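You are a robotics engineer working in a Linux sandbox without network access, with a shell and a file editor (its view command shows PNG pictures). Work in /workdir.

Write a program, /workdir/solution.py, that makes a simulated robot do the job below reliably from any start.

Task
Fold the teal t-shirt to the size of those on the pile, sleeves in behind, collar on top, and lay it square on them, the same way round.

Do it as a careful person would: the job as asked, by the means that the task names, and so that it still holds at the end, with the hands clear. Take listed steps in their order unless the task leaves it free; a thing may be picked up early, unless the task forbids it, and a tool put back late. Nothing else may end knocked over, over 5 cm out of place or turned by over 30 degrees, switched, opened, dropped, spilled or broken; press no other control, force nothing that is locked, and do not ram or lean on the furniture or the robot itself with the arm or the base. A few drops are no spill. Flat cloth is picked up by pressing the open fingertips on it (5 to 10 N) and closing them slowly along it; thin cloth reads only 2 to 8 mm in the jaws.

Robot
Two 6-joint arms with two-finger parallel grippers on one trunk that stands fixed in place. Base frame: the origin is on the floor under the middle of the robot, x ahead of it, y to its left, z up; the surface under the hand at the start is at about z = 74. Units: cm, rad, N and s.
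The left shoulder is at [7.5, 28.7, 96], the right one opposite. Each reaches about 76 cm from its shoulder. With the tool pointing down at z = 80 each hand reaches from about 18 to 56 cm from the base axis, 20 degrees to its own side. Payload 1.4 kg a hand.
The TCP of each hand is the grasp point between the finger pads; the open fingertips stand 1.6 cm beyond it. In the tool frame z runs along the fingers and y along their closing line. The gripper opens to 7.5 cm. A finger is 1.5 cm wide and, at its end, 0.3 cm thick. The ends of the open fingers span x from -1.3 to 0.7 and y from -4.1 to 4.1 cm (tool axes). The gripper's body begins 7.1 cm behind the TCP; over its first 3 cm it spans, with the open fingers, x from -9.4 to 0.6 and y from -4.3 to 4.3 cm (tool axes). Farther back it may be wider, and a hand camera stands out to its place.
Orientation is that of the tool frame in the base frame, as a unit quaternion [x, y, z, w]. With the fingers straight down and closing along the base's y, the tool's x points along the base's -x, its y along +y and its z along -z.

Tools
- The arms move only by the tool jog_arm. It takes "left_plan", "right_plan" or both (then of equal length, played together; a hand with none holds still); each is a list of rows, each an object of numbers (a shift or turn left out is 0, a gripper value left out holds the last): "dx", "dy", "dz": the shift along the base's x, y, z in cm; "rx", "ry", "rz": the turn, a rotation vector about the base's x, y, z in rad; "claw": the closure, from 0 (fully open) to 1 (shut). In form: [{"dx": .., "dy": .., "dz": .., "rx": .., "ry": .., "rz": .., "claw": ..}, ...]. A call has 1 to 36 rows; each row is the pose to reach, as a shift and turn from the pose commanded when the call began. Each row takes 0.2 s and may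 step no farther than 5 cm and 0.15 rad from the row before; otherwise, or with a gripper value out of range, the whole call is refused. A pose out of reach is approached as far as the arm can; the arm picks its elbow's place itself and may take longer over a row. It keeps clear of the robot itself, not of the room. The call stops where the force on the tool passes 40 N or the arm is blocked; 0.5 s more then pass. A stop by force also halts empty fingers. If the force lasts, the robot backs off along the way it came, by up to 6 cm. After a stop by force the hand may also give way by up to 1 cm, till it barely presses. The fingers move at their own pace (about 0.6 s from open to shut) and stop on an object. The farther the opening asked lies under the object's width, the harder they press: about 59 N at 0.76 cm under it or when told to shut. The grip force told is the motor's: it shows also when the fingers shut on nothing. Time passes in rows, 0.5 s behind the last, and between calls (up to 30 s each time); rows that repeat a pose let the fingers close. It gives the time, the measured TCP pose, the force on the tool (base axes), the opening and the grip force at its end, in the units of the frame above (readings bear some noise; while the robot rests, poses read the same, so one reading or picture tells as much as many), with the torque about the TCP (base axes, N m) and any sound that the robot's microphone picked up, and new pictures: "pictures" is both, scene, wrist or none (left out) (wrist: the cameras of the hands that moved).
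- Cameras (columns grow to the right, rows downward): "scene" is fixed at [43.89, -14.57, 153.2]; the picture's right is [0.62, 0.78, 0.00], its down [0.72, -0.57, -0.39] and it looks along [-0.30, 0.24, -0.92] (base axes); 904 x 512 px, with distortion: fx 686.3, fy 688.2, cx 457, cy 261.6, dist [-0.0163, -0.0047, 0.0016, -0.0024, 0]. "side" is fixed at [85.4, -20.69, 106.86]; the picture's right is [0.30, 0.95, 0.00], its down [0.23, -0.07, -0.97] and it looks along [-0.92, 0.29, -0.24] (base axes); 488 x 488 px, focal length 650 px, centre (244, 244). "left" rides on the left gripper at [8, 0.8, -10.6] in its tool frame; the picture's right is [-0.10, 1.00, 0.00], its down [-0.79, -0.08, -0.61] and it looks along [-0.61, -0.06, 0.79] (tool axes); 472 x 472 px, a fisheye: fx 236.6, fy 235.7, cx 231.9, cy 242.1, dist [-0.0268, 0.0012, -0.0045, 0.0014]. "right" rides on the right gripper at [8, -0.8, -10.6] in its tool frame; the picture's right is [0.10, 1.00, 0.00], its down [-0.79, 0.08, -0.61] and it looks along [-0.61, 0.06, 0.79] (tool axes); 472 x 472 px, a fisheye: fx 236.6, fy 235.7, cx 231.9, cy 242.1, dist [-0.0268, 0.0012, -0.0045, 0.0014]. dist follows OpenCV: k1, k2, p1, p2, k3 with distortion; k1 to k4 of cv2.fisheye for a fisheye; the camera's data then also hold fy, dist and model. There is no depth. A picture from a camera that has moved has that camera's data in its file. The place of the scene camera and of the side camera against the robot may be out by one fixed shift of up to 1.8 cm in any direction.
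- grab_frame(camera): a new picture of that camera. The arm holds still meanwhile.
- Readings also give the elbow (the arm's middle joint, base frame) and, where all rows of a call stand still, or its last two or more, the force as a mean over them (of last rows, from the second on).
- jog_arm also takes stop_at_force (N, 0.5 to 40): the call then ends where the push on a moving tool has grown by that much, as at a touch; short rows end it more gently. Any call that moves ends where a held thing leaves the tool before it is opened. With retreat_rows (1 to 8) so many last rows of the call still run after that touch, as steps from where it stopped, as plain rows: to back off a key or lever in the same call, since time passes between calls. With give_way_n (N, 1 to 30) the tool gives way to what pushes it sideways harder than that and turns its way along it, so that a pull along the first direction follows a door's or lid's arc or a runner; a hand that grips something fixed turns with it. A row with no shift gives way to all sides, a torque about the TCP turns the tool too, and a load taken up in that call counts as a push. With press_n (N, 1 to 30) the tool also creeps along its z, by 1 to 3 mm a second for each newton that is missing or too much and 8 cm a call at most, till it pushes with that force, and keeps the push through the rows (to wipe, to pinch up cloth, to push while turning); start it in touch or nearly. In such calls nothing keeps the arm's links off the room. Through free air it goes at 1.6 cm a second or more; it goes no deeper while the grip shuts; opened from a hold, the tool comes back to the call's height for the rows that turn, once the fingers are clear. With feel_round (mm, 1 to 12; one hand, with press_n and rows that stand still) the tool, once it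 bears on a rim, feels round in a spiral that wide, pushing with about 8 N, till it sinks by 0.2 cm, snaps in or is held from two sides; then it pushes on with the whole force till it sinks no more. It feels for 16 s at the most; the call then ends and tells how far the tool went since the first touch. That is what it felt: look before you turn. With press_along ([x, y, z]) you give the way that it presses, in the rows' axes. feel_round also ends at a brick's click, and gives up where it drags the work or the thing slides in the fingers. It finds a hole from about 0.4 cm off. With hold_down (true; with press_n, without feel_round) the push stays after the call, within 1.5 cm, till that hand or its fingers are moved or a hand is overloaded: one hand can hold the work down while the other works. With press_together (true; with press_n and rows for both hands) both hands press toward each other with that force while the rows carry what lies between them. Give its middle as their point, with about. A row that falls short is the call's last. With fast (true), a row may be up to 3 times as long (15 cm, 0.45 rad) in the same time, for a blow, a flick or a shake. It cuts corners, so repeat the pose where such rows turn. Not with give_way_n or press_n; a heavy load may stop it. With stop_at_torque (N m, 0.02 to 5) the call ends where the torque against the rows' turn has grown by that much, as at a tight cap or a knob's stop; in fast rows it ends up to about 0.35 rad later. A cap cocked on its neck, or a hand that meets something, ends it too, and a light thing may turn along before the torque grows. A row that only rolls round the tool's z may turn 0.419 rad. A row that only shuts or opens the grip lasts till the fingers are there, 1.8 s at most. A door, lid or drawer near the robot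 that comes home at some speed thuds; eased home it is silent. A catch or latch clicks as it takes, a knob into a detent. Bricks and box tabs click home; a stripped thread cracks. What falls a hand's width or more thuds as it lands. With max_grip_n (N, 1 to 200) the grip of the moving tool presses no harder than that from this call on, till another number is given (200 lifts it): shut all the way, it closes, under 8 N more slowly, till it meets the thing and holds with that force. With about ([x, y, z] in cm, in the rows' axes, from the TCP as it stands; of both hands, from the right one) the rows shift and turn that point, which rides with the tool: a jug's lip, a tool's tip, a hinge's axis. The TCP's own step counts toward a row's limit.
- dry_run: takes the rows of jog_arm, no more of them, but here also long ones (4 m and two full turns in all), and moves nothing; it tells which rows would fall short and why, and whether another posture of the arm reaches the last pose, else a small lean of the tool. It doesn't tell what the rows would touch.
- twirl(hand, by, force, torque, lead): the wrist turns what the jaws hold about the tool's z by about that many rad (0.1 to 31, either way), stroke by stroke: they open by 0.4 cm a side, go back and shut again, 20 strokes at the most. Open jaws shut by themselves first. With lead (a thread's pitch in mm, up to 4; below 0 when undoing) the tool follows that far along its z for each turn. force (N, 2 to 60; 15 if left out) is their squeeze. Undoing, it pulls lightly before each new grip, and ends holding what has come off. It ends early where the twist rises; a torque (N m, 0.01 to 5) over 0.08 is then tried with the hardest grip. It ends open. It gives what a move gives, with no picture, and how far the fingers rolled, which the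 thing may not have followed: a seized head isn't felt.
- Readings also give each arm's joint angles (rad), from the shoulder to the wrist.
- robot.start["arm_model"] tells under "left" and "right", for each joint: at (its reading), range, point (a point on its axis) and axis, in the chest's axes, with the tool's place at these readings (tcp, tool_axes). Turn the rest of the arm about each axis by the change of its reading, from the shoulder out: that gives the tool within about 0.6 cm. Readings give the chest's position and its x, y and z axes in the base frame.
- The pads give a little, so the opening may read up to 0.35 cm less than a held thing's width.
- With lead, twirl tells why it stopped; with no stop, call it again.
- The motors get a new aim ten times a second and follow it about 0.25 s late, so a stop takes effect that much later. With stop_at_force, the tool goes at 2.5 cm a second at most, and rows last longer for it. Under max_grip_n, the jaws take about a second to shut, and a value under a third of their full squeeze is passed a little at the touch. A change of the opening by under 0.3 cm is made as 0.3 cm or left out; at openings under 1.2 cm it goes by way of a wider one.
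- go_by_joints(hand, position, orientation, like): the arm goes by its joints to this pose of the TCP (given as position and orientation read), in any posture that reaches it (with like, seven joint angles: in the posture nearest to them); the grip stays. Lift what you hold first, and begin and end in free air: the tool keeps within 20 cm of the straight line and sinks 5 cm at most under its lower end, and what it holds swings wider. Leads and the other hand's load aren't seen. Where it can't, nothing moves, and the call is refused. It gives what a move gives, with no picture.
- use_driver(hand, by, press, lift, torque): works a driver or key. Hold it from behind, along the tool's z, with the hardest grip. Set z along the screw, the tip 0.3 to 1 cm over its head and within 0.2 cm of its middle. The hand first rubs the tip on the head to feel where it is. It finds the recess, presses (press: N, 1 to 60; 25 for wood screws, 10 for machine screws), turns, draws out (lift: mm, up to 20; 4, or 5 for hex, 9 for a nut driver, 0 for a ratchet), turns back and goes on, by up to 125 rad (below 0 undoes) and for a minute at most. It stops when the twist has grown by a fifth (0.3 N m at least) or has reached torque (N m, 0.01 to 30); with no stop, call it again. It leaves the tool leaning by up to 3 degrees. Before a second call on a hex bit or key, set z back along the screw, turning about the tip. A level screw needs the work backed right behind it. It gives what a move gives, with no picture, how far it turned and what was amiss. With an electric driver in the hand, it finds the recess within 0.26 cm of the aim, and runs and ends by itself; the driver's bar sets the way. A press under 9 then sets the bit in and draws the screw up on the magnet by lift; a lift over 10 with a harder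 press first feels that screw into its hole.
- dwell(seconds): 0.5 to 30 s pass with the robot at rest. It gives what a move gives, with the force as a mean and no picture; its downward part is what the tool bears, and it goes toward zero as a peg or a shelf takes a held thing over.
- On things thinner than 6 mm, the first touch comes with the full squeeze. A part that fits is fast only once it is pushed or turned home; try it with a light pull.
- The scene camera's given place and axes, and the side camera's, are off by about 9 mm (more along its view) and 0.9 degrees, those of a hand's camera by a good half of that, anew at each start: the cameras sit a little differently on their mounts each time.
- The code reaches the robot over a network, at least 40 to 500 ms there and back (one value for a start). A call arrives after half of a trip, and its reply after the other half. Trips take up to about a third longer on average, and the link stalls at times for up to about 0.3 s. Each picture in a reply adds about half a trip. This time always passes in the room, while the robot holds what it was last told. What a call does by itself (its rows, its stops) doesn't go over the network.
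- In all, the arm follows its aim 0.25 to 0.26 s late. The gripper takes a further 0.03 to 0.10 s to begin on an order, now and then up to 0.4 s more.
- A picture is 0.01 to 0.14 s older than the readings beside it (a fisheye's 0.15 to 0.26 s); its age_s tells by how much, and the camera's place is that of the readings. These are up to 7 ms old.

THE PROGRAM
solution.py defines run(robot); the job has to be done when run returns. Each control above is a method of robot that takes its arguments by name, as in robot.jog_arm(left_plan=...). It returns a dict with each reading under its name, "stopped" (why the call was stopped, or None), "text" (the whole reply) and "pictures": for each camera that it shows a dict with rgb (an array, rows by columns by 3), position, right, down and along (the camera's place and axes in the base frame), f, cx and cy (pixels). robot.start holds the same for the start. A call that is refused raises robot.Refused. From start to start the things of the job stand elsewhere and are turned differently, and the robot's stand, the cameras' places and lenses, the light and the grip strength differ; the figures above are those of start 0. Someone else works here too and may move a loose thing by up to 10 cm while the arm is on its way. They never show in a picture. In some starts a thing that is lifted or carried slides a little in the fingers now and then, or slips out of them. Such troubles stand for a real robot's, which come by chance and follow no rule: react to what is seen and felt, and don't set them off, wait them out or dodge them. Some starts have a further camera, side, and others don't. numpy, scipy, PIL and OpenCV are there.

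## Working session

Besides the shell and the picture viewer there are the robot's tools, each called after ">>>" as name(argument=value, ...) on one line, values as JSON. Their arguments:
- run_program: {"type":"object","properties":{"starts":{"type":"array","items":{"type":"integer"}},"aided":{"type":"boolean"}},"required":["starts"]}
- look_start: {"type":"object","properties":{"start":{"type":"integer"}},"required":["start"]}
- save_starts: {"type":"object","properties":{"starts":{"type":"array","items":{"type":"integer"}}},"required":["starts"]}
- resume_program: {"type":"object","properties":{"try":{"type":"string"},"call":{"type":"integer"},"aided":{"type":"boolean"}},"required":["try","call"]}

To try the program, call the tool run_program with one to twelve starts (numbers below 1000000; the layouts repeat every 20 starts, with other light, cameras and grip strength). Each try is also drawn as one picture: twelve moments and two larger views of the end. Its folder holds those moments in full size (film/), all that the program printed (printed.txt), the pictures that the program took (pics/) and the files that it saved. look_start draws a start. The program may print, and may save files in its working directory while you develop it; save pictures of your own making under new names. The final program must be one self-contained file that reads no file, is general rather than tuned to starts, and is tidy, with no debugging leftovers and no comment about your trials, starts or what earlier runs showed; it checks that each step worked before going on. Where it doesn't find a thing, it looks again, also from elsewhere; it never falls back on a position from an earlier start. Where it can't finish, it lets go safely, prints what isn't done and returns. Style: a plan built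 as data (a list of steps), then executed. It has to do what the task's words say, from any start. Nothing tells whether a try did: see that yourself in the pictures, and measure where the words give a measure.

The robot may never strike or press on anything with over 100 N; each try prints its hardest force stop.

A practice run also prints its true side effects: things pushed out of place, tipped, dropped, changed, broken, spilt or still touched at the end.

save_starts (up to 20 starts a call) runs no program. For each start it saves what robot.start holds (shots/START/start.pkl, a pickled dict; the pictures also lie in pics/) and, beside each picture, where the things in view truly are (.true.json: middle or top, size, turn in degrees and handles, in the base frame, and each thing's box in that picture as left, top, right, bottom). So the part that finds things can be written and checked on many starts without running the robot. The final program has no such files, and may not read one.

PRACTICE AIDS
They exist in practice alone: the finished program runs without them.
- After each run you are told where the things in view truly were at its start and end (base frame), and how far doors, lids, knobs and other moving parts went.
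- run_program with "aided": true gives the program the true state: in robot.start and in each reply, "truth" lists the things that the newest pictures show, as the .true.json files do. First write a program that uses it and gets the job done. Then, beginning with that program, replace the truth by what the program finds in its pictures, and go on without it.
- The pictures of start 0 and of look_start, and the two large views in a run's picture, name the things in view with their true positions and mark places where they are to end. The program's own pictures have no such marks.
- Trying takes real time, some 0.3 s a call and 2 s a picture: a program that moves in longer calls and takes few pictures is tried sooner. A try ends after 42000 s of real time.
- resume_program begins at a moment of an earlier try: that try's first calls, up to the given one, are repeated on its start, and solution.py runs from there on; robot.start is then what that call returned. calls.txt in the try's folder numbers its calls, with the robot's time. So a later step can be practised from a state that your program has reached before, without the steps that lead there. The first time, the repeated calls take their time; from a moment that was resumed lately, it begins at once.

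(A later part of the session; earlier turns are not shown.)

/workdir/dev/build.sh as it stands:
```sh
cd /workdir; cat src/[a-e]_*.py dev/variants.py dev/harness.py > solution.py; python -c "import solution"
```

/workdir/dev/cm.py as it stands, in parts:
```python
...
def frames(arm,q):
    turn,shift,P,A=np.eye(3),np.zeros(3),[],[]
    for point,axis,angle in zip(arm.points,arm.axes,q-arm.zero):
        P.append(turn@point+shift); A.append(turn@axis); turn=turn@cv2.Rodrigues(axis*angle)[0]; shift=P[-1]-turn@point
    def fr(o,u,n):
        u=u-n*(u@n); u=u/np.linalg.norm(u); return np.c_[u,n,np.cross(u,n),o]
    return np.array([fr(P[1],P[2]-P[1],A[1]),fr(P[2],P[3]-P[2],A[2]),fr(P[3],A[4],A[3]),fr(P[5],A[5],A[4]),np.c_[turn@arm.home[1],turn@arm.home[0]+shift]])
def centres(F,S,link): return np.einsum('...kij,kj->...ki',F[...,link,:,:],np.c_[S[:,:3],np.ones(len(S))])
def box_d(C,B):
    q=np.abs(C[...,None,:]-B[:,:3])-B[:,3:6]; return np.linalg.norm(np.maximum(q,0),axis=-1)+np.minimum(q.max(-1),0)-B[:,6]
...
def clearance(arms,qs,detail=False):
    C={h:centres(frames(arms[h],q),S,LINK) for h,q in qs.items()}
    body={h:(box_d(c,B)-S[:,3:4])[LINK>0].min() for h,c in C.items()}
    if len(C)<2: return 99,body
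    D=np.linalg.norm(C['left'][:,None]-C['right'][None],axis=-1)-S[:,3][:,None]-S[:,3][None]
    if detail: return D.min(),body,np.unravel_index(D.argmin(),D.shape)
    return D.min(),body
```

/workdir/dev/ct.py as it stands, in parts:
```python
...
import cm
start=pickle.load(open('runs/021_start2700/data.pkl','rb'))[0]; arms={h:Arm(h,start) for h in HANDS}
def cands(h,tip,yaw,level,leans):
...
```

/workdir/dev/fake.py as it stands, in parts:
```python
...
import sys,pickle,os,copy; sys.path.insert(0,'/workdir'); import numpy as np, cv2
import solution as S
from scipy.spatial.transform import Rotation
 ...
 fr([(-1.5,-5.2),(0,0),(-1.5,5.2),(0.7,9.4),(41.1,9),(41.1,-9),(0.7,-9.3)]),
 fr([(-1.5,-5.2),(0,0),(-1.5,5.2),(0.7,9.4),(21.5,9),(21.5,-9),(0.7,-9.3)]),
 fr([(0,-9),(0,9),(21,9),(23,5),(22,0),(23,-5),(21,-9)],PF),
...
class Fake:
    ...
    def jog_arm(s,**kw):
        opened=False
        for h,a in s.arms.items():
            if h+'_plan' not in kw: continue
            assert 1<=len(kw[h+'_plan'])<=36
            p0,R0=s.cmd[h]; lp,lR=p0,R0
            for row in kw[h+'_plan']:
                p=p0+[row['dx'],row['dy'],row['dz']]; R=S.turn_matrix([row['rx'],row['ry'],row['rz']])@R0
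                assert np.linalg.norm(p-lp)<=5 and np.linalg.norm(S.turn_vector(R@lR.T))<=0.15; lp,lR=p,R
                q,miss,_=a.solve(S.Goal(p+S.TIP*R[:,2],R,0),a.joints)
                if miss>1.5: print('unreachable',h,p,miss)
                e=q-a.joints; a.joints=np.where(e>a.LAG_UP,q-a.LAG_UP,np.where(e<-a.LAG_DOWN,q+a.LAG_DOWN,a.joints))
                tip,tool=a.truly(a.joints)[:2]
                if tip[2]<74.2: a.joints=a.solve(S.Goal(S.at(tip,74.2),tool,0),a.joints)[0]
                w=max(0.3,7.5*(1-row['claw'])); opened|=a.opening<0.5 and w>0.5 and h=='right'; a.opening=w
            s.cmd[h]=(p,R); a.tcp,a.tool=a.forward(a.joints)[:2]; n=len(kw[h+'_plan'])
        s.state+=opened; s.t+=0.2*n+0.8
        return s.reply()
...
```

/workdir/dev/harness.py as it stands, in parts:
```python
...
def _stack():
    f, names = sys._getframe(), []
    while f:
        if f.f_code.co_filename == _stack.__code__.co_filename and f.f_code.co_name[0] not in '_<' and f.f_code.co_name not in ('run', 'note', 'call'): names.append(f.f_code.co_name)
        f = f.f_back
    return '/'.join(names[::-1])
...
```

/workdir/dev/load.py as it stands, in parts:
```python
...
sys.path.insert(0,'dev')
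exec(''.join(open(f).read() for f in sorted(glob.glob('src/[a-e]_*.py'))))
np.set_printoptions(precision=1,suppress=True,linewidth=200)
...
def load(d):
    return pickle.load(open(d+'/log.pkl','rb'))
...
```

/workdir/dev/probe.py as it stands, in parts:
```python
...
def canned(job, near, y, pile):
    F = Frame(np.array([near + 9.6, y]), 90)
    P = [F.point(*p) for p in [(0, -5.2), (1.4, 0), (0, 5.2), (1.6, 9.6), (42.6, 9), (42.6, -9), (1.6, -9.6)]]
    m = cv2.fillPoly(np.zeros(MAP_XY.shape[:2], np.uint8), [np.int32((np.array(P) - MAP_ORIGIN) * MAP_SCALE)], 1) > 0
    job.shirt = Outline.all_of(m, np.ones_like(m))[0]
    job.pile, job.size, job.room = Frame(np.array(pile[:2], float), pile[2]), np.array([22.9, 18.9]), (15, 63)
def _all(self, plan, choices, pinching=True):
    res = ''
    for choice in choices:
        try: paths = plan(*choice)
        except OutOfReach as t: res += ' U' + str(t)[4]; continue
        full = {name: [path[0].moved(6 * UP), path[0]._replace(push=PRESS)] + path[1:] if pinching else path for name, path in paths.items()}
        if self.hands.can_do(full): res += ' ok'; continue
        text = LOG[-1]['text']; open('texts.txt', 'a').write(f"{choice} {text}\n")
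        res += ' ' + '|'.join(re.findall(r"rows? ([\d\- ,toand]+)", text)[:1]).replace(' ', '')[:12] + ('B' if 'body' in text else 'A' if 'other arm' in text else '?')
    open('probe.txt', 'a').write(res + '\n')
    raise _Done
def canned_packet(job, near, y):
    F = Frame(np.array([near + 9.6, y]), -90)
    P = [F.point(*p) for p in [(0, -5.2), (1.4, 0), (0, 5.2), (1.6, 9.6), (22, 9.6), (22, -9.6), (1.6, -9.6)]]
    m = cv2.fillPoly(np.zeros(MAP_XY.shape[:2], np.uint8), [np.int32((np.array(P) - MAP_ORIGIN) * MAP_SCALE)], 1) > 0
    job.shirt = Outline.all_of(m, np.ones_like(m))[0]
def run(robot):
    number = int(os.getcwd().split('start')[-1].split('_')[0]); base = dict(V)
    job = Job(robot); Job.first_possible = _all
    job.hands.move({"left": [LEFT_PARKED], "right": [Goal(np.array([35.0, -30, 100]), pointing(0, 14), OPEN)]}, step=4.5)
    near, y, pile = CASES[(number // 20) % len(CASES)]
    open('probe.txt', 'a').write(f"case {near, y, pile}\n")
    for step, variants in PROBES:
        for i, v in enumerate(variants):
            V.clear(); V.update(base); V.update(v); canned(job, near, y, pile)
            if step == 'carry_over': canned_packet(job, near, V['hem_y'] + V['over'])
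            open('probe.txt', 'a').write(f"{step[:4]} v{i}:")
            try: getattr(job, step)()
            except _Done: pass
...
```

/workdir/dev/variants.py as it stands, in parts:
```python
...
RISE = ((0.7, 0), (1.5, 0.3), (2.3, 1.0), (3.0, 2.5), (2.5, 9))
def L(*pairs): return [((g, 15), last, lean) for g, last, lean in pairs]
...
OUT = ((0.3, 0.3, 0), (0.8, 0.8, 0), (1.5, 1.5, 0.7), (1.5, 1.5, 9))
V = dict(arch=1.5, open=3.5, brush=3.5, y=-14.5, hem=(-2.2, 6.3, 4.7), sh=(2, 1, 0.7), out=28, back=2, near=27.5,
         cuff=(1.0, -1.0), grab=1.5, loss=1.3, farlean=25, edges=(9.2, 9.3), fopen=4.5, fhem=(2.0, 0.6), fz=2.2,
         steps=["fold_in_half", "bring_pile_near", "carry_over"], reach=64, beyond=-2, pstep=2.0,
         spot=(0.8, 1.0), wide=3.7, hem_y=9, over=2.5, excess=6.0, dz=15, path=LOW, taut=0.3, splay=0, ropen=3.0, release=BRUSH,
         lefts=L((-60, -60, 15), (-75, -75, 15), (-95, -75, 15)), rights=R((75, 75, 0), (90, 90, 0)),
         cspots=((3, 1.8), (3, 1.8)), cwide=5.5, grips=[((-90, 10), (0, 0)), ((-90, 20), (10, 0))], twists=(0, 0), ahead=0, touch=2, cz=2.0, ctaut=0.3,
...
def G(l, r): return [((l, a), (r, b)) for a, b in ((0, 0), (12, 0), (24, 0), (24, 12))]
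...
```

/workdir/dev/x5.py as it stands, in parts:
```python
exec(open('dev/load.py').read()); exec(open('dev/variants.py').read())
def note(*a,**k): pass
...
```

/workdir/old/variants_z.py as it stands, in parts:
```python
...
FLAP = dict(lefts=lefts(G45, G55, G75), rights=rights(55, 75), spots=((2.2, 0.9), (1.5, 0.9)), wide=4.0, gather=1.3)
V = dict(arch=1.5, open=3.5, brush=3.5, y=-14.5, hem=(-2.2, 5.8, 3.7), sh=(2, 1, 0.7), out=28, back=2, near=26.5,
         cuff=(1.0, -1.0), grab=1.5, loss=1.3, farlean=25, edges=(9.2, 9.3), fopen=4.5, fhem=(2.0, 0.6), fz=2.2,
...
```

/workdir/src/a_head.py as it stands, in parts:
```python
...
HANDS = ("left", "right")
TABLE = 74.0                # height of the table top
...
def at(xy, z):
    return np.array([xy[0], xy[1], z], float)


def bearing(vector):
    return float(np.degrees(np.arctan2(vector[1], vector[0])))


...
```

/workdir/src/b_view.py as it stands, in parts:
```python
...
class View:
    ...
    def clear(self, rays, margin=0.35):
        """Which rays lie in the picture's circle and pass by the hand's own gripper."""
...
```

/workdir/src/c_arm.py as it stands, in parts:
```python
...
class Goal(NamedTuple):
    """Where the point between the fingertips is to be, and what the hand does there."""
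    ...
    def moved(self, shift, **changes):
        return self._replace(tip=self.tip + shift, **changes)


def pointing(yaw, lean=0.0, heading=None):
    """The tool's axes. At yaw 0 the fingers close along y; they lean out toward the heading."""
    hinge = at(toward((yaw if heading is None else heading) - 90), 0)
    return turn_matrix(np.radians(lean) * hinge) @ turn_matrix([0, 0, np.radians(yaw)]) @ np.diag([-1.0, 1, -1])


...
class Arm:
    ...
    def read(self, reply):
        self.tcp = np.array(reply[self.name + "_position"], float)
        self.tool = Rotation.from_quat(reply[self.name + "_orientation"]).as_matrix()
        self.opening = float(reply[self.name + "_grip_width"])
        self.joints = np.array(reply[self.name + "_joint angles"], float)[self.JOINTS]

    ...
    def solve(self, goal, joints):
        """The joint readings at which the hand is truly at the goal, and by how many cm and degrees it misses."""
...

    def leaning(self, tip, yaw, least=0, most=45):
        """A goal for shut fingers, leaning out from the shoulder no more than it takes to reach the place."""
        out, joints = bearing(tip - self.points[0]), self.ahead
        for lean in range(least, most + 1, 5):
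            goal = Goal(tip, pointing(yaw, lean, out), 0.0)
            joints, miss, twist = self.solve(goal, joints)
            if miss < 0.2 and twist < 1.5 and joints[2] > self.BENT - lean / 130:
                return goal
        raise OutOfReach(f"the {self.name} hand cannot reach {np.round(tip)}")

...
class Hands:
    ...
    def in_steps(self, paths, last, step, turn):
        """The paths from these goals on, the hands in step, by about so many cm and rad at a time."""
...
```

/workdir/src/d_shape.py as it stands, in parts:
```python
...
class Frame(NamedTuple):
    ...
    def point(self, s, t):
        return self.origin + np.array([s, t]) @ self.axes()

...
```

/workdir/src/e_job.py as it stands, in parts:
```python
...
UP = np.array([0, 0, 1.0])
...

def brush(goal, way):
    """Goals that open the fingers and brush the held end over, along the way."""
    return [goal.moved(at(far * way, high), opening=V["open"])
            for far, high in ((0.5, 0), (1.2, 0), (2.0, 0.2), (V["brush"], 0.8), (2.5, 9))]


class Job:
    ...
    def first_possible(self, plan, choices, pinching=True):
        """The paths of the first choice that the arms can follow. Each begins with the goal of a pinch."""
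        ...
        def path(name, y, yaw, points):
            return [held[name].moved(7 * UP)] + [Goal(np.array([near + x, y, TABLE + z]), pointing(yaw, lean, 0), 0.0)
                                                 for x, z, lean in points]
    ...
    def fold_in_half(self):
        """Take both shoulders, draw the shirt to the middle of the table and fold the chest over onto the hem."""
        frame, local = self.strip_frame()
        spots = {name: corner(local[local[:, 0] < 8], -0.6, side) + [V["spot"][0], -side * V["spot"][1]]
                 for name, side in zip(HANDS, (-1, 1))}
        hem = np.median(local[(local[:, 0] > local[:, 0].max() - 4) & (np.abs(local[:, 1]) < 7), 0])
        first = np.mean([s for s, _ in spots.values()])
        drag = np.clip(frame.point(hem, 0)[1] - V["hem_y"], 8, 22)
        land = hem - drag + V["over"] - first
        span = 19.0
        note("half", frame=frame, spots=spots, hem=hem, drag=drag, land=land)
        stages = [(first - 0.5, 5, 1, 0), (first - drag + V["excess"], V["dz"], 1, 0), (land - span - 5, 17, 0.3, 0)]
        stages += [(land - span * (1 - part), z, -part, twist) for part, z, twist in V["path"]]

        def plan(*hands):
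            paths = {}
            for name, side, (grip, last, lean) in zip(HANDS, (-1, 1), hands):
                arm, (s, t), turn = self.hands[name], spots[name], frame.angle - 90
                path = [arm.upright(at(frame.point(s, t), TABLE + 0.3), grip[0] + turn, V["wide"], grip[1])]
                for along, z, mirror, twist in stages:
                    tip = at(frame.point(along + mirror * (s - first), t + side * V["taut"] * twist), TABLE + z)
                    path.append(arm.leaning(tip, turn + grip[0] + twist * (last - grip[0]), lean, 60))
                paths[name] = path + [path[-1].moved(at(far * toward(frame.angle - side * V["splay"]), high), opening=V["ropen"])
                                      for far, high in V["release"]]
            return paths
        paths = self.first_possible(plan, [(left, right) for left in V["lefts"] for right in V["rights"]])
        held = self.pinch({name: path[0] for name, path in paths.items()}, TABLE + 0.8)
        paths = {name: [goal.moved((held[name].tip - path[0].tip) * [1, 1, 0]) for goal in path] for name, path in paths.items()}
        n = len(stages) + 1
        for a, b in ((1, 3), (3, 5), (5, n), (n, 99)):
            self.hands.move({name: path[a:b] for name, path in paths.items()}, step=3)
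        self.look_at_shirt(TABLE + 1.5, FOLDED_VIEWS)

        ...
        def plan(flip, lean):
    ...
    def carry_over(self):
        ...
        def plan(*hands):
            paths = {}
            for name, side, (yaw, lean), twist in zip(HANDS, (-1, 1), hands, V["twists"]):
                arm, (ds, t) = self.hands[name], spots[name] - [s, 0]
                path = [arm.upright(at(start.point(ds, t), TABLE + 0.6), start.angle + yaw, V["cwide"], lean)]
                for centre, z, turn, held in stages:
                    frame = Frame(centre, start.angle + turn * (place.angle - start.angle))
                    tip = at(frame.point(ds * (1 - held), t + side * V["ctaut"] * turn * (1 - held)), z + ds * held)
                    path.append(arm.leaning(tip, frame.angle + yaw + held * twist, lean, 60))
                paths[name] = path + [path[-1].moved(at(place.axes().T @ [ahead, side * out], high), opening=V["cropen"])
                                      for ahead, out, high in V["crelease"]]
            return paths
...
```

```bash
cd /workdir; cat > dev/op.py <<'E'
# offline probe: op.py step [variant idx list] : clearances (arm-arm, body) at each waypoint for canned cases
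import sys,pickle,glob; sys.path.insert(0,'dev')
exec(''.join(open(f).read() for f in sorted(glob.glob('src/[a-e]_*.py')))+open('dev/variants.py').read())
import cm
src=open('dev/probe.py').read(); exec(src[:src.index('def _all')]+src[src.index('def canned_packet'):src.index('def run(')])
def note(*a,**k): pass
class R: start=dict(pickle.load(open('runs/021_start2700/data.pkl','rb'))[0],pictures={})
def _all(self,plan,choices,pinching=True):
    for choice in choices[:NCH]:
        try: paths=plan(*choice)
        except OutOfReach as t: print('   ',choice,t); continue
        if pinching: paths={n:[p[0].moved(6*UP)]+p for n,p in paths.items()}
        q={n:self.hands[n].ahead for n in paths}; res=[]
        for i in range(1,len(paths['right'])):
            fine=self.hands.in_steps({n:[p[i]] for n,p in paths.items()},{n:p[i-1] for n,p in paths.items()},3,0.2); w=[]
            for row in zip(*fine.values()):
                q={n:self.hands[n].solve(g,q[n])[0] for n,g in zip(fine,row)}; a,b=cm.clearance(self.hands.arms,q); w.append((a,min(b.values())))
            res.append(np.min(w,0))
        res=np.array(res); lean=lambda g:round(np.degrees(np.arccos(-g.tool[2,2])))
        print('   ',choice,'arm %.1f@%d body %.1f@%d'%(res[:,0].min(),res[:,0].argmin(),res[:,1].min(),res[:,1].argmin()),*([' '.join('%.0f'%min(r.min(),9) for r in res),'L',[lean(g) for g in paths['left'][1:-4]],'R',[lean(g) for g in paths['right'][1:-4]]] if VERB else []))
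    raise _Done
Job.first_possible=_all; job=Job(R); base=dict(V); step=sys.argv[1]; NCH=int(sys.argv[3]); VERB=len(sys.argv)>4
for i in (range(len(VARIANTS)) if sys.argv[2]=='all' else map(int,sys.argv[2].split(','))):
    print('v',i)
    for near,y,pile in [(23.5,-15,(38,-30,12)),(27,-16,(43,-29,22))]:
        V.clear(); V.update(base); V.update(VARIANTS[i]); canned(job,near,y,pile)
        if step=='carry_over': canned_packet(job,near+V.get('outward',0)*(near<26),V['hem_y']+V['over'])
        try: getattr(job,step)()
        except _Done: pass
E
python - <<'E'
s=open('/workdir/src/e_job.py').read()
s=s.replace('''        land = hem - drag + V["over"] - first
''','''        land = hem - drag + V["over"] - first
        slant = np.clip(V["middle_x"] - frame.point(hem - drag, 0)[0], -2, 4) / (drag + 10)
''')
s=s.replace('''                    tip = at(frame.point(along + mirror * (s - first), t + side * V["taut"] * twist), TABLE + z)
                    path.append(arm.leaning(tip, turn + grip[0] + twist * (last - grip[0]), lean, 60))''',
'''                    aside = slant * (drag + 10) * (z != 5)
                    tip = at(frame.point(along + mirror * (s - first), t + aside + side * V["taut"] * twist), TABLE + z)
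                    path.append(arm.leaning(tip, turn + grip[0] + twist * (last - grip[0]), clear_lean(arm, tip, lean), 70))''')
s=s.replace("path.append(arm.leaning(tip, frame.angle + yaw + held * twist, lean, 60))","path.append(arm.leaning(tip, frame.angle + yaw + held * twist, clear_lean(arm, tip, lean), 70))")
s=s.replace('''def brush(goal, way):''','''def clear_lean(arm, tip, least):
    """The left hand leans the more the farther it reaches across, to keep its wrist clear of the right hand."""
    return int(max(least, (arm.name == "left") * min(2.2 * (np.linalg.norm((tip - arm.points[0])[:2]) - 38), V["most"])))


def brush(goal, way):''')
open('/workdir/src/e_job.py','w').write(s)
s=open('/workdir/dev/variants.py').read()
s=s[:s.index('def G(')]
s=s.replace("lefts=L((-60, -60, 15), (-75, -75, 15), (-95, -75, 15)), rights=R((75, 75, 0), (90, 90, 0)),","lefts=L((-70, -70, 10), (-80, -80, 0)), rights=R((70, 75, 0)), most=50, middle_x=37, outward=3,")
s+='''def G(l, r): return [((l - 90, a), (r - 90, b)) for a, b in ((10, 0), (0, 0), (24, 0))]
VARIANTS = [dict(grips=G(-70, 75)), dict(grips=G(-90, 90)), dict(grips=G(-60, 45)), dict(grips=G(-120, 120)), dict(grips=G(45, 120)), dict(grips=G(-50, 120)), dict(grips=G(-120, 60)),dict(grips=G(-30, 120))]
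'''
open('/workdir/dev/variants.py','w').write(s)
E
python dev/op.py fold_in_half 0 2 v; python dev/op.py carry_over all 1 v
```

```text
v 0
    (((-70, 15), -70, 10), ((70, 0), 75, 0)) arm -1.0@12 body 3.5@6 3 4 2 1 -0 1 2 -0 -0 -0 -0 -1 -1 L [15, 19, 47, 27, 12, 10, 10, 10, 10] R [0, 0, 0, 5, 10, 15, 15, 25, 25]
    (((-80, 15), -80, 0), ((70, 0), 75, 0)) arm -2.6@12 body 3.5@1 3 3 1 0 -0 -1 -1 1 1 1 0 -1 -3 L [15, 19, 47, 27, 12, 0, 0, 0, 0] R [0, 0, 0, 5, 10, 15, 15, 25, 25]
    (((-70, 15), -70, 10), ((70, 0), 75, 0)) arm -1.0@12 body 6.7@1 2 3 2 1 -0 1 1 -0 -0 -0 -0 -1 -1 L [15, 25, 47, 27, 12, 10, 10, 10, 10] R [0, 0, 0, 5, 10, 15, 20, 25, 25]
    (((-80, 15), -80, 0), ((70, 0), 75, 0)) arm -2.6@12 body 6.6@2 2 3 1 0 -0 -1 -1 1 1 1 0 -1 -3 L [15, 25, 47, 27, 12, 0, 0, 0, 0] R [0, 0, 0, 5, 10, 15, 20, 25, 25]
v 0
    ((-160, 10), (-15, 0)) arm -1.0@4 body 7.3@7 1 -0 -0 -1 -1 2 6 6 8 8 9 9 9 9 9 9 L [10, 10, 10, 10, 12, 26, 45, 45, 47, 50, 50, 50] R [20, 20, 15, 15, 5, 0, 0, 0, 0, 0, 0, 0]
    ((-160, 10), (-15, 0)) arm -1.3@4 body 8.0@1 1 -0 -1 -1 -1 2 6 7 7 9 9 9 9 9 9 9 L [10, 10, 10, 10, 15, 31, 50, 50, 50, 50, 50, 50] R [24, 20, 15, 15, 10, 0, 0, 0, 0, 0, 5, 5]
v 1
    ((-180, 10), (0, 0)) arm -0.7@3 body 6.7@1 2 2 0 -1 -1 4 6 6 7 7 9 9 9 9 9 9 L [10, 10, 10, 10, 12, 26, 45, 45, 47, 50, 50, 50] R [24, 15, 15, 15, 0, 0, 0, 0, 0, 0, 0, 0]
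    ((-180, 10), (0, 0)) arm -0.9@4 body 7.1@1 2 1 0 -1 -1 3 6 8 8 9 9 9 9 9 9 9 L [10, 10, 10, 10, 15, 31, 50, 50, 50, 50, 50, 50] R [24, 15, 15, 15, 5, 0, 0, 0, 0, 0, 5, 5]
v 2
    ((-150, 10), (-45, 0)) arm -1.1@3 body 6.5@0 0 0 0 -1 -1 3 4 6 7 7 8 8 8 8 8 8 L [10, 10, 10, 10, 17, 26, 45, 45, 47, 50, 50, 50] R [20, 20, 15, 15, 5, 0, 0, 0, 0, 0, 0, 0]
    ((-150, 10), (-45, 0)) arm -1.4@3 body 7.0@0 -0 0 0 -1 -1 2 5 7 8 8 7 7 7 7 7 7 L [10, 10, 10, 10, 20, 31, 50, 50, 50, 50, 50, 50] R [20, 20, 15, 15, 10, 0, 0, 0, 0, 0, 5, 5]
v 3
    ((-210, 10), (30, 0)) the left hand cannot reach [ 29. -15.  98.]
    ((-210, 10), (30, 0)) the left hand cannot reach [ 32. -25.  98.]
v 4
    ((-45, 10), (30, 0)) arm -2.3@1 body 3.1@0 2 -2 -2 -2 -2 1 4 8 8 8 9 9 9 9 9 9 L [10, 10, 10, 10, 12, 26, 45, 45, 47, 50, 50, 50] R [28, 10, 10, 10, 0, 0, 0, 0, 0, 0, 0, 0]
    ((-45, 10), (30, 0)) arm -3.6@1 body 3.6@0 2 -4 -3 -2 -2 1 5 8 8 9 9 9 9 9 9 9 L [10, 10, 10, 10, 15, 31, 50, 50, 50, 50, 50, 50] R [28, 15, 10, 10, 5, 0, 0, 0, 0, 0, 0, 5]
v 5
    ((-140, 10), (30, 0)) arm -3.5@3 body 4.6@0 1 -2 -2 -3 -3 0 5 6 7 9 9 9 9 9 9 9 L [10, 10, 10, 10, 17, 26, 45, 45, 47, 50, 50, 50] R [28, 10, 10, 10, 0, 0, 0, 0, 0, 0, 0, 0]
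    ((-140, 10), (30, 0)) arm -3.8@3 body 5.1@0 1 -2 -2 -4 -3 0 6 7 7 9 9 9 9 9 9 9 L [10, 10, 10, 10, 20, 31, 50, 50, 50, 50, 50, 50] R [28, 15, 10, 10, 5, 0, 0, 0, 0, 0, 0, 5]
v 6
    ((-210, 10), (-30, 0)) the left hand cannot reach [ 29. -15.  98.]
    ((-210, 10), (-30, 0)) the left hand cannot reach [ 32. -25.  98.]
v 7
    ((-120, 10), (30, 0)) arm -3.5@3 body 1.7@0 2 -1 -2 -3 -3 0 5 7 7 8 9 9 9 9 9 9 L [10, 10, 10, 10, 17, 26, 45, 45, 47, 50, 50, 50] R [28, 10, 10, 10, 0, 0, 0, 0, 0, 0, 0, 0]
    ((-120, 10), (30, 0)) arm -3.8@3 body 2.2@0 2 -3 -2 -4 -3 0 5 7 8 8 8 8 8 8 8 8 L [10, 10, 10, 10, 20, 31, 50, 50, 50, 50, 50, 50] R [28, 15, 10, 10, 5, 0, 0, 0, 0, 0, 0, 5]
```

```bash
cd /workdir; cat > dev/ct2.py <<'E'
exec(open('dev/ct.py').read().split("if __name__")[0])
import itertools
def C(h,tip,yaw,lean,head):
    arm=arms[h]; tip=np.array(tip,float); q,m,t=arm.solve(Goal(tip,pointing(yaw,lean,bearing(tip-arm.points[0]) if head is None else head),0),arm.ahead)
    if m>0.2 or t>1.5 or q[2]<0.7: return None
    c=cm.centres(cm.frames(arm,q),cm.S,cm.LINK); return c,(cm.box_d(c,cm.B)-cm.S[:,3:4])[cm.LINK>0].min()
def best(ly,ry,gap,pts):
    LO=[(l,h) for l in (10,20,30,40) for h in (None,-70,-90,-40)]; RO=[(l,h) for l in (0,15,25,35) for h in (None,70,90,30)]
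    for x,y,z in pts:
        LC={o:C('left',(x,y,z),ly,*o) for o in LO}; RC={o:C('right',(x+gap,y,z),ry,*o) for o in RO}
        r={(a,b):min((np.linalg.norm(A[0][:,None]-Bc[0][None],axis=-1)-cm.S[:,3][:,None]-cm.S[:,3]).min(),A[1]) for a,A in LC.items() if A for b,Bc in RC.items() if Bc}
        print((x,y,z),' '.join('%.1f'%r.get(k,-9) for k in SHOW),'|',[(k,round(v,1)) for k,v in sorted(r.items(),key=lambda kv:-kv[1])[:2]])
SHOW=[((20,None),(25,None)),((30,None),(25,None)),((30,-70),(25,70)),((30,-90),(25,90)),((40,-70),(25,70)),((30,-70),(15,70)),((30,-70),(35,70))]
print(SHOW)
pts=[(28,10,77),(28,10,85),(28,3,88),(28,-5,93),(28,-13,91),(28,-20,89)]
for ly,ry in ((-70,75),(-60,45),(-90,90),(-40,60),(-30,20)): print(ly,ry); best(ly,ry,16,pts)
E
python dev/ct2.py
```

```text
[((20, None), (25, None)), ((30, None), (25, None)), ((30, -70), (25, 70)), ((30, -90), (25, 90)), ((40, -70), (25, 70)), ((30, -70), (15, 70)), ((30, -70), (35, 70))]
-70 75
(28, 10, 77) 0.9 3.9 3.9 4.0 6.0 -9.0 4.7 | [(((30, -70), (35, 90)), np.float64(6.7)), (((40, -70), (25, 90)), np.float64(6.3))]
(28, 10, 85) 0.4 3.7 4.0 -9.0 6.0 -9.0 4.7 | [(((40, -70), (35, 90)), np.float64(7.4)), (((30, -70), (35, 90)), np.float64(7.0))]
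(28, 3, 88) -0.7 2.3 4.1 3.3 5.9 4.0 4.5 | [(((30, -40), (35, 90)), np.float64(8.2)), (((40, -70), (35, 90)), np.float64(8.0))]
(28, -5, 93) -2.3 0.3 3.7 2.5 5.2 2.4 4.3 | [(((40, -40), (35, 90)), np.float64(9.5)), (((40, -40), (25, 90)), np.float64(9.0))]
(28, -13, 91) -2.3 -1.7 3.0 1.7 4.3 1.7 3.3 | [(((40, -40), (35, 90)), np.float64(6.8)), (((40, -40), (25, 70)), np.float64(6.6))]
(28, -20, 89) -9.0 -2.5 2.4 1.1 3.5 2.0 2.4 | [(((40, None), (35, 90)), np.float64(5.3)), (((40, None), (25, 90)), np.float64(4.9))]
-60 45
(28, 10, 77) 2.2 2.6 5.3 -9.0 4.9 -9.0 5.3 | [(((20, -70), (35, 90)), np.float64(5.8)), (((40, -90), (35, 90)), np.float64(5.5))]
(28, 10, 85) 1.9 4.9 5.8 -9.0 5.8 -9.0 5.7 | [(((20, -40), (35, 90)), np.float64(7.6)), (((20, None), (35, 90)), np.float64(7.5))]
(28, 3, 88) 0.6 3.8 5.5 4.2 6.9 -9.0 5.9 | [(((30, -40), (35, 90)), np.float64(8.8)), (((30, None), (35, 90)), np.float64(8.7))]
(28, -5, 93) -1.1 1.8 4.7 3.9 6.4 3.5 5.6 | [(((40, -40), (35, 90)), np.float64(10.7)), (((40, None), (35, 90)), np.float64(9.7))]
(28, -13, 91) -2.0 -0.3 3.8 2.9 5.5 2.6 4.5 | [(((40, None), (35, 90)), np.float64(8.1)), (((40, -40), (35, 70)), np.float64(7.7))]
(28, -20, 89) -9.0 -1.6 3.0 2.1 4.5 2.6 3.4 | [(((40, None), (35, 90)), np.float64(6.4)), (((40, -70), (35, 90)), np.float64(6.4))]
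-90 90
(28, 10, 77) 1.3 4.2 4.1 4.2 5.3 -9.0 5.1 | [(((40, -90), (35, 90)), np.float64(7.1)), (((40, -90), (25, 90)), np.float64(6.2))]
(28, 10, 85) 0.9 4.1 4.2 -9.0 7.1 -9.0 5.0 | [(((30, -70), (35, 90)), np.float64(8.1)), (((40, -70), (35, 90)), np.float64(7.4))]
(28, 3, 88) -0.2 2.6 4.4 4.4 7.1 4.3 4.5 | [(((40, -70), (35, 90)), np.float64(9.0)), (((30, None), (35, 90)), np.float64(8.7))]
(28, -5, 93) -1.7 0.6 3.9 4.0 6.6 2.5 4.5 | [(((40, -40), (35, 90)), np.float64(10.1)), (((40, None), (35, 90)), np.float64(9.3))]
(28, -13, 91) -1.8 -1.3 3.1 3.3 5.9 2.0 3.6 | [(((40, None), (35, 90)), np.float64(7.8)), (((40, None), (25, 90)), np.float64(7.6))]
(28, -20, 89) -9.0 -2.0 2.5 2.5 5.0 2.5 3.0 | [(((40, -70), (35, 90)), np.float64(6.2)), (((40, None), (35, 90)), np.float64(6.0))]
-40 60
(28, 10, 77) 0.2 0.3 2.7 -9.0 2.4 -9.0 2.7 | [(((40, -90), (35, 70)), np.float64(4.7)), (((40, -90), (35, 90)), np.float64(4.7))]
(28, 10, 85) 0.5 3.4 4.0 -9.0 3.7 -9.0 4.4 | [(((20, -40), (35, 90)), np.float64(6.4)), (((20, None), (35, 90)), np.float64(6.3))]
(28, 3, 88) -0.6 2.2 4.0 3.8 5.3 3.9 4.4 | [(((30, None), (35, 90)), np.float64(7.9)), (((30, -40), (35, 90)), np.float64(7.7))]
(28, -5, 93) -2.5 0.7 4.0 3.8 5.3 3.1 4.4 | [(((40, None), (35, 90)), np.float64(8.8)), (((40, -70), (35, 90)), np.float64(8.0))]
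(28, -13, 91) -3.1 -1.4 3.0 2.8 4.8 2.1 4.3 | [(((40, None), (35, 90)), np.float64(7.3)), (((40, -70), (35, 90)), np.float64(6.8))]
(28, -20, 89) -9.0 -2.8 1.9 1.9 3.7 1.2 3.1 | [(((40, None), (35, 90)), np.float64(6.0)), (((40, -70), (35, 90)), np.float64(5.7))]
-30 20
(28, 10, 77) 0.4 -0.6 1.6 -9.0 1.2 -9.0 1.6 | [(((20, -90), (35, 90)), np.float64(3.7)), (((40, -90), (25, 70)), np.float64(3.6))]
(28, 10, 85) 1.1 2.8 3.4 -9.0 3.6 -9.0 5.1 | [(((40, -90), (35, 90)), np.float64(6.2)), (((30, -70), (35, 90)), np.float64(6.0))]
(28, 3, 88) 1.0 2.3 3.4 3.9 5.6 2.5 5.1 | [(((30, None), (35, 90)), np.float64(7.4)), (((30, -40), (35, 90)), np.float64(7.3))]
(28, -5, 93) 0.0 1.9 3.4 3.9 5.6 2.6 5.2 | [(((40, None), (35, 90)), np.float64(8.6)), (((40, -70), (35, 90)), np.float64(8.2))]
(28, -13, 91) -1.7 1.2 3.4 3.9 5.7 2.6 5.2 | [(((40, -70), (35, 90)), np.float64(7.6)), (((40, -70), (25, 90)), np.float64(7.1))]
(28, -20, 89) -9.0 -0.7 3.5 3.9 5.7 2.6 5.3 | [(((40, -70), (35, 90)), np.float64(7.5)), (((40, None), (25, 90)), np.float64(7.2))]
```

```bash
cd /workdir; python - <<'E'
s=open('/workdir/src/c_arm.py').read()
s=s.replace('''    def leaning(self, tip, yaw, least=0, most=45):
        """A goal for shut fingers, leaning out from the shoulder no more than it takes to reach the place."""
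        out, joints = bearing(tip - self.points[0]), self.ahead
        for lean in range(least, most + 1, 5):
            goal = Goal(tip, pointing(yaw, lean, out), 0.0)''','''    def leaning(self, tip, yaw, least=0, most=45, heading=None):
        """A goal for shut fingers, leaning (out from the shoulder) no more than it takes to reach the place."""
        out, joints = bearing(tip - self.points[0]) if heading is None else heading, self.ahead
        for lean in range(int(least), most + 1, 5):
            goal = Goal(tip, pointing(yaw, lean, out), 0.0)''')
open('/workdir/src/c_arm.py','w').write(s)
s=open('/workdir/src/e_job.py').read()
a=s.index('def clear_lean'); b=s.index('def brush(')
s=s[:a]+'''def crossed(arm, tip, yaw, turned=0.0):
    """A goal for a hand that holds one of two corners side by side: the hands lean past each other.

    The more the corners have turned from lying along x to lying along y, the less that is needed.
    """
    out = (tip - arm.points[0])[:2]
    if arm.name == "left":
        return arm.leaning(tip, yaw, np.interp(np.linalg.norm(out), [30, 58], [30, 48 - 10 * turned]), 70, min(bearing(out), -65))
    return arm.leaning(tip, yaw, 28 * (1 - turned), 60, 78 + turned * (bearing(out) - 78))


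'''+s[b:]
s=s.replace("path.append(arm.leaning(tip, turn + grip[0] + twist * (last - grip[0]), clear_lean(arm, tip, lean), 70))","path.append(crossed(arm, tip, turn + grip[0] + twist * (last - grip[0])))")
s=s.replace("for name, side, (grip, last, lean) in zip(HANDS, (-1, 1), hands):","for name, side, grip, last in zip(HANDS, (-1, 1), hands, V['last']):")
s=s.replace("path.append(arm.leaning(tip, frame.angle + yaw + held * twist, clear_lean(arm, tip, lean), 70))","path.append(crossed(arm, tip, frame.angle + yaw + held * twist, turn ** 2))")
s=s.replace('''        slant = np.clip(V["middle_x"] - frame.point(hem - drag, 0)[0], -2, 4) / (drag + 10)
''','''        outward = np.clip(V["middle_x"] - frame.point(hem - drag, 0)[0], 0, 3)
''').replace("aside = slant * (drag + 10) * (z != 5)","aside = outward * (z != 5)")
s=s.replace('''paths = self.first_possible(plan, [(left, right) for left in V["lefts"] for right in V["rights"]])
        held''','''paths = self.first_possible(plan, V["hgrips"])
        held''')
open('/workdir/src/e_job.py','w').write(s)
s=open('/workdir/dev/variants.py').read()
s=s[:s.index('def G(')]
s=s.replace("lefts=L((-70, -70, 10), (-80, -80, 0)), rights=R((70, 75, 0)), most=50,","hgrips=[((-70, 22), (72, 16)), ((-80, 28), (80, 20))], last=(-70, 72),")
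s+='''def G(l, r): return [((l - 90, a), (r - 90, b)) for a, b in ((28, 24), (32, 28), (16, 24))]
VARIANTS = [dict(grips=G(-70, 75)), dict(grips=G(-90, 90), last=(-40, 40)), dict(grips=G(-55, 45), last=(-25, 20)), dict(grips=G(-100, 110)), dict(grips=G(-45, 100)), dict(grips=G(-90, 50))]
'''
open('/workdir/dev/variants.py','w').write(s)
E
python dev/op.py fold_in_half 0,1,2 1 v; python dev/op.py carry_over all 1 v
```

```text
v 0
    ((-70, 22), (72, 16)) arm 4.1@0 body 2.2@1 4 2 3 6 7 7 3 4 5 5 5 5 6 L [22, 40, 48, 42, 38, 34, 30, 30, 30] R [16, 28, 28, 28, 28, 28, 28, 28, 28]
    ((-70, 22), (72, 16)) arm 4.0@0 body 5.4@1 4 5 5 6 7 7 6 6 6 6 6 6 7 L [22, 42, 48, 43, 38, 35, 31, 30, 30] R [16, 28, 28, 28, 28, 28, 28, 28, 28]
v 1
    ((-70, 22), (72, 16)) arm 4.1@0 body -0.7@6 4 2 3 6 7 6 -1 0 1 1 1 1 2 L [22, 40, 48, 42, 38, 34, 30, 30, 30] R [16, 28, 28, 28, 28, 28, 28, 28, 28]
    ((-70, 22), (72, 16)) arm 4.0@0 body 2.4@7 4 5 5 6 7 7 3 2 2 2 2 2 3 L [22, 42, 48, 43, 38, 35, 31, 30, 30] R [16, 28, 28, 28, 28, 28, 28, 28, 28]
v 2
    ((-70, 22), (72, 16)) arm 4.1@0 body -1.2@7 4 2 3 6 7 5 -1 -1 -0 -0 -0 -0 1 L [22, 40, 48, 42, 38, 34, 30, 30, 30] R [16, 28, 28, 28, 28, 28, 28, 28, 28]
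    ((-70, 22), (72, 16)) arm 4.0@0 body 0.8@7 4 5 5 6 7 6 1 1 1 1 1 1 2 L [22, 42, 48, 43, 38, 35, 31, 30, 30] R [16, 28, 28, 28, 28, 28, 28, 28, 28]
v 0
    ((-160, 28), (-15, 24)) arm 3.5@0 body 6.7@1 3 4 5 6 8 9 6 5 6 9 9 9 9 9 9 9 L [28, 31, 33, 36, 37, 37, 38, 38, 38, 38, 38, 38] R [24, 28, 28, 27, 22, 7, 0, 0, 0, 0, 0, 0]
    ((-160, 28), (-15, 24)) arm 3.5@0 body 7.1@1 3 4 5 6 7 9 6 4 5 8 9 9 9 9 9 9 L [28, 31, 34, 36, 38, 38, 43, 38, 38, 38, 38, 38] R [24, 28, 28, 27, 22, 7, 0, 0, 0, 0, 5, 5]
v 1
    ((-180, 28), (0, 24)) arm 3.1@0 body 6.1@1 3 4 6 7 9 9 6 6 7 9 9 9 9 9 9 9 L [28, 31, 33, 36, 37, 37, 38, 38, 38, 38, 38, 38] R [24, 28, 28, 27, 22, 7, 0, 0, 0, 0, 0, 0]
    ((-180, 28), (0, 24)) arm 3.1@0 body 6.5@1 3 4 6 7 9 9 5 5 6 8 9 9 9 9 9 9 L [28, 31, 34, 36, 38, 38, 38, 38, 38, 38, 38, 38] R [24, 28, 28, 27, 22, 7, 0, 0, 0, 0, 5, 5]
v 2
    ((-145, 28), (-45, 24)) arm 2.5@0 body 3.6@0 3 4 5 6 8 6 5 5 5 5 5 6 6 6 6 6 L [28, 31, 33, 36, 37, 37, 38, 38, 38, 38, 38, 38] R [24, 28, 28, 27, 22, 7, 0, 0, 0, 0, 0, 0]
    ((-145, 28), (-45, 24)) arm 2.5@0 body 4.1@0 2 4 5 7 8 6 6 6 5 5 5 6 6 6 6 6 L [28, 31, 34, 36, 38, 38, 43, 43, 38, 38, 38, 38] R [24, 28, 28, 27, 22, 7, 0, 0, 0, 0, 5, 5]
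v 3
    ((-190, 28), (20, 24)) arm 3.7@0 body 4.9@1 4 4 5 6 7 9 6 6 7 9 9 8 8 8 8 9 L [28, 31, 33, 36, 37, 37, 38, 38, 38, 38, 58, 63] R [28, 28, 28, 27, 22, 7, 0, 0, 0, 0, 0, 0]
    ((-190, 28), (20, 24)) arm 3.7@0 body 5.4@1 4 4 5 6 7 9 5 5 6 9 9 9 9 9 9 9 L [28, 31, 34, 36, 38, 38, 38, 38, 38, 38, 38, 38] R [28, 28, 28, 27, 22, 7, 0, 0, 0, 0, 5, 5]
v 4
    ((-135, 28), (10, 24)) arm 1.8@2 body 1.6@0 2 2 2 2 4 7 6 5 6 8 8 9 9 9 9 9 L [28, 31, 33, 36, 37, 37, 38, 38, 38, 38, 38, 38] R [28, 28, 28, 27, 22, 7, 0, 0, 0, 0, 0, 0]
    ((-135, 28), (10, 24)) arm 1.7@2 body 2.1@0 2 2 2 2 4 7 6 5 6 7 8 8 8 8 8 8 L [28, 31, 34, 36, 38, 38, 43, 43, 38, 38, 38, 38] R [28, 28, 28, 27, 22, 7, 0, 0, 0, 0, 5, 5]
v 5
    ((-180, 28), (-40, 24)) arm 0.9@0 body 6.1@1 1 5 7 9 9 9 6 5 7 9 9 9 9 9 9 9 L [28, 31, 33, 36, 37, 37, 38, 38, 38, 38, 38, 38] R [24, 28, 28, 27, 22, 7, 0, 0, 0, 0, 0, 0]
    ((-180, 28), (-40, 24)) arm 0.9@0 body 6.5@1 1 4 7 9 9 9 5 5 6 9 9 9 9 9 9 9 L [28, 31, 34, 36, 38, 38, 38, 38, 38, 38, 38, 38] R [24, 28, 28, 27, 22, 7, 0, 0, 0, 0, 5, 5]
```

```bash
cd /workdir; python - <<'E'
s=open('/workdir/dev/variants.py').read()
s=s[:s.index('def G(')].replace("hem=(-2.2, 6.3, 4.7)","hem=(-2.2, 5.8, 3.7)")
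s+='''def G(l, r): return [((l - 90, a), (r - 90, b)) for a, b in ((28, 24), (32, 28))] + [((-165, 32), (-10, 28))]
H0, H1, H2, H3 = {}, dict(last=(-55, 35), release=RISE), dict(spot=(1.5, 1.0), wide=4.0, last=(-55, 45)), dict(spot=(0.4, 0.6), wide=3.5, taut=0.6, over=2.0)
def C(down, inward): return dict(cspots=((down, inward), (down, inward)))
VARIANTS = [dict(H0, grips=G(-70, 75), **C(3.5, 2.2)),
            dict(H1, grips=G(-90, 90), **C(3.5, 2.2), crelease=OUT),
            dict(H2, grips=G(-55, 55), **C(3.0, 2.2), cz=1.2),
            dict(H3, grips=G(-70, 75), **C(4.5, 2.2), cz=1.2, crelease=OUT),
            dict(H1, grips=G(-70, 75), **C(3.0, 1.5), cwide=4.5, cropen=4.5),
            dict(H2, grips=G(-90, 90), **C(4.5, 1.5), cwide=4.5, cz=1.2),
            dict(H3, grips=G(-55, 55), **C(3.5, 2.8), cwide=6.5, cropen=6.5, cz=1.2),
            dict(H0, grips=G(-90, 90), **C(3.0, 2.8), cwide=6.5, cropen=7, crelease=OUT),
            dict(H2, grips=G(-70, 75), **C(3.5, 2.2), twists=(25, -25), crelease=OUT, cropen=3.5),
            dict(H3, grips=G(-70, 75), **C(3.5, 2.2), twists=(0, 0), touch=0, cz=3.0),
            dict(H0, grips=G(-55, 55), **C(2.2, 2.0), over=1.5, cwide=6.0, crelease=OUT),
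            dict(H1, grips=G(-70, 75), **C(6.0, 2.0), over=3.5, cz=1.2)]
'''
open('/workdir/dev/variants.py','w').write(s)
E
python dev/op.py fold_in_half 0,1,2 1 | grep -v ^v; python dev/op.py carry_over all 1 | grep -v ^v | paste - -; sh dev/build.sh; sed -i "s/^ fr(\[(-1.5,-5.2),(0,0),(-1.5,5.2),(0.7,9.4),(21.5,9),(21.5,-9),(0.7,-9.3)\]),/ fr([(25,-5.2),(23.5,0),(25,5.2),(23,9.4),(3,9),(3,-9),(23,-9.3)]),/" dev/fake.py; timeout 300 python dev/fake.py 0 900 | cut -c1-200
```

```text
    ((-70, 22), (72, 16)) arm 4.1@0 body 2.2@1
    ((-70, 22), (72, 16)) arm 4.0@0 body 5.4@1
    ((-70, 22), (72, 16)) arm 4.1@0 body 1.0@6
    ((-70, 22), (72, 16)) arm 4.0@0 body 4.3@7
    ((-70, 22), (72, 16)) arm 4.2@0 body 1.0@6
    ((-70, 22), (72, 16)) arm 4.1@0 body 4.3@7
    ((-160, 28), (-15, 24)) arm 2.8@0 body 6.9@1	    ((-160, 28), (-15, 24)) arm 2.8@0 body 7.4@1
    ((-180, 28), (0, 24)) arm 2.5@0 body 6.4@1	    ((-180, 28), (0, 24)) arm 2.5@0 body 6.9@1
    ((-145, 28), (-35, 24)) arm 2.3@0 body 4.0@0	    ((-145, 28), (-35, 24)) arm 2.3@0 body 4.5@0
    ((-160, 28), (-15, 24)) arm 2.8@0 body 6.9@1	    ((-160, 28), (-15, 24)) arm 2.8@0 body 7.4@1
    ((-160, 28), (-15, 24)) arm 4.0@0 body 6.4@1	    ((-160, 28), (-15, 24)) arm 4.0@0 body 6.9@1
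    ((-180, 28), (0, 24)) arm 3.6@0 body 5.7@1	    ((-180, 28), (0, 24)) arm 3.6@0 body 6.2@1
    ((-145, 28), (-35, 24)) arm 1.3@0 body 4.6@0	    ((-145, 28), (-35, 24)) arm 1.3@0 body 5.1@0
    ((-180, 28), (0, 24)) arm 1.6@0 body 7.0@1	    ((-180, 28), (0, 24)) arm 1.6@0 body 7.4@1
    ((-160, 28), (-15, 24)) arm 2.8@0 body 6.9@1	    ((-160, 28), (-15, 24)) arm 2.8@0 body 7.4@1
    ((-160, 28), (-15, 24)) arm 2.8@0 body 5.4@7	    ((-160, 28), (-15, 24)) arm 2.8@0 body 7.4@1
    ((-145, 28), (-35, 24)) arm 2.7@0 body 3.8@0	    ((-145, 28), (-35, 24)) arm 2.7@0 body 4.3@0
    ((-160, 28), (-15, 24)) arm 3.1@0 body 6.7@1	    ((-160, 28), (-15, 24)) arm 3.1@0 body 7.2@1
3 g=0
  # miss {'left': [0.14, -0.45, 0.34], 'right': [-0.02, 0.01, 0.0]}
48 jog_arm carry_over/move/jog t=90.1 real=3 stop=None | l n=10 p=[42.02, -21.94, 82.34] F=[0, 0, 0] w=0.3 g=0 | r n=10 p=[44.26, -36.51, 81.8] F=[0, 0, 0] w=0.3 g=0
  # miss {'left': [0.25, -0.4, 0.4], 'right': [0.03, -0.0, -0.0]}
49 jog_arm carry_over/move/jog t=92.1 real=3 stop=None | l n=6 p=[42.04, -21.96, 91.31] F=[0, 0, 0] w=5.5 g=0 | r n=6 p=[44.25, -36.51, 90.79] F=[0, 0, 0] w=5.5 g=0
  # miss {'left': [0.26, -0.42, 0.38], 'right': [0.02, -0.0, -0.0]}
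50 jog_arm carry_over/look_at_packet/look_at_shirt/survey/move/jog t=97.1 real=3 stop=None | l n=21 p=[33.0, 36.08, 94.59] F=[0, 0, 0] w=7.5 g=0 | r n=21 p=[32.78, -30.04, 101.58] F=[0, 0, 0] w=7.5 g=
  # miss {'left': [0.04, -0.02, -0.01], 'right': [0.23, -0.0, 0.01]}
51 grab_frame carry_over/look_at_packet/look_at_shirt/survey/view t=97.4 real=3 stop=None
```

```bash
cd /workdir; python - <<'E'
s=open('dev/fake.py').read()
s=s.replace("import solution as S","import solution as S; sys.path.insert(0,'/workdir/dev'); import cm")
s=s.replace("        opened=False\n","        opened=False; Q={h:[a.joints] for h,a in s.arms.items()}\n")
s=s.replace("                w=max(0.3,","                Q[h].append(q); w=max(0.3,")
s=s.replace("        s.state+=opened;","""        c=[cm.clearance(s.arms,{h:q[min(i,len(q)-1)] for h,q in Q.items()}) for i in range(n+1)]; c=np.array([(a,min(b.values())) for a,b in c])
        if c.min()<1.5: print('tight',S._stack(),c.min(0).round(1),c.argmin(0),n)
        s.state+=opened;""")
open('dev/fake.py','w').write(s)
E
for n in 0 20 120; do timeout 300 python dev/fake.py $n 1 | cut -c1-200; done
```

```text
tight carry_over/pinch/move/jog [1.2 8.3] [15 12] 15


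tight carry_over/pinch/move/jog [0.2 4.5] [11 11] 12
tight carry_over/pinch/move/jog [0.8 2.2] [0 9] 9
```

```bash
cd /workdir; sed -i 's/C(3.5, 2.8), cwide=6.5/C(3.5, 2.4), cwide=6.5/; s/C(3.0, 2.8), cwide=6.5/C(3.0, 2.6), cwide=6.5/' dev/variants.py; sh dev/build.sh
```

```text
(no output)
```

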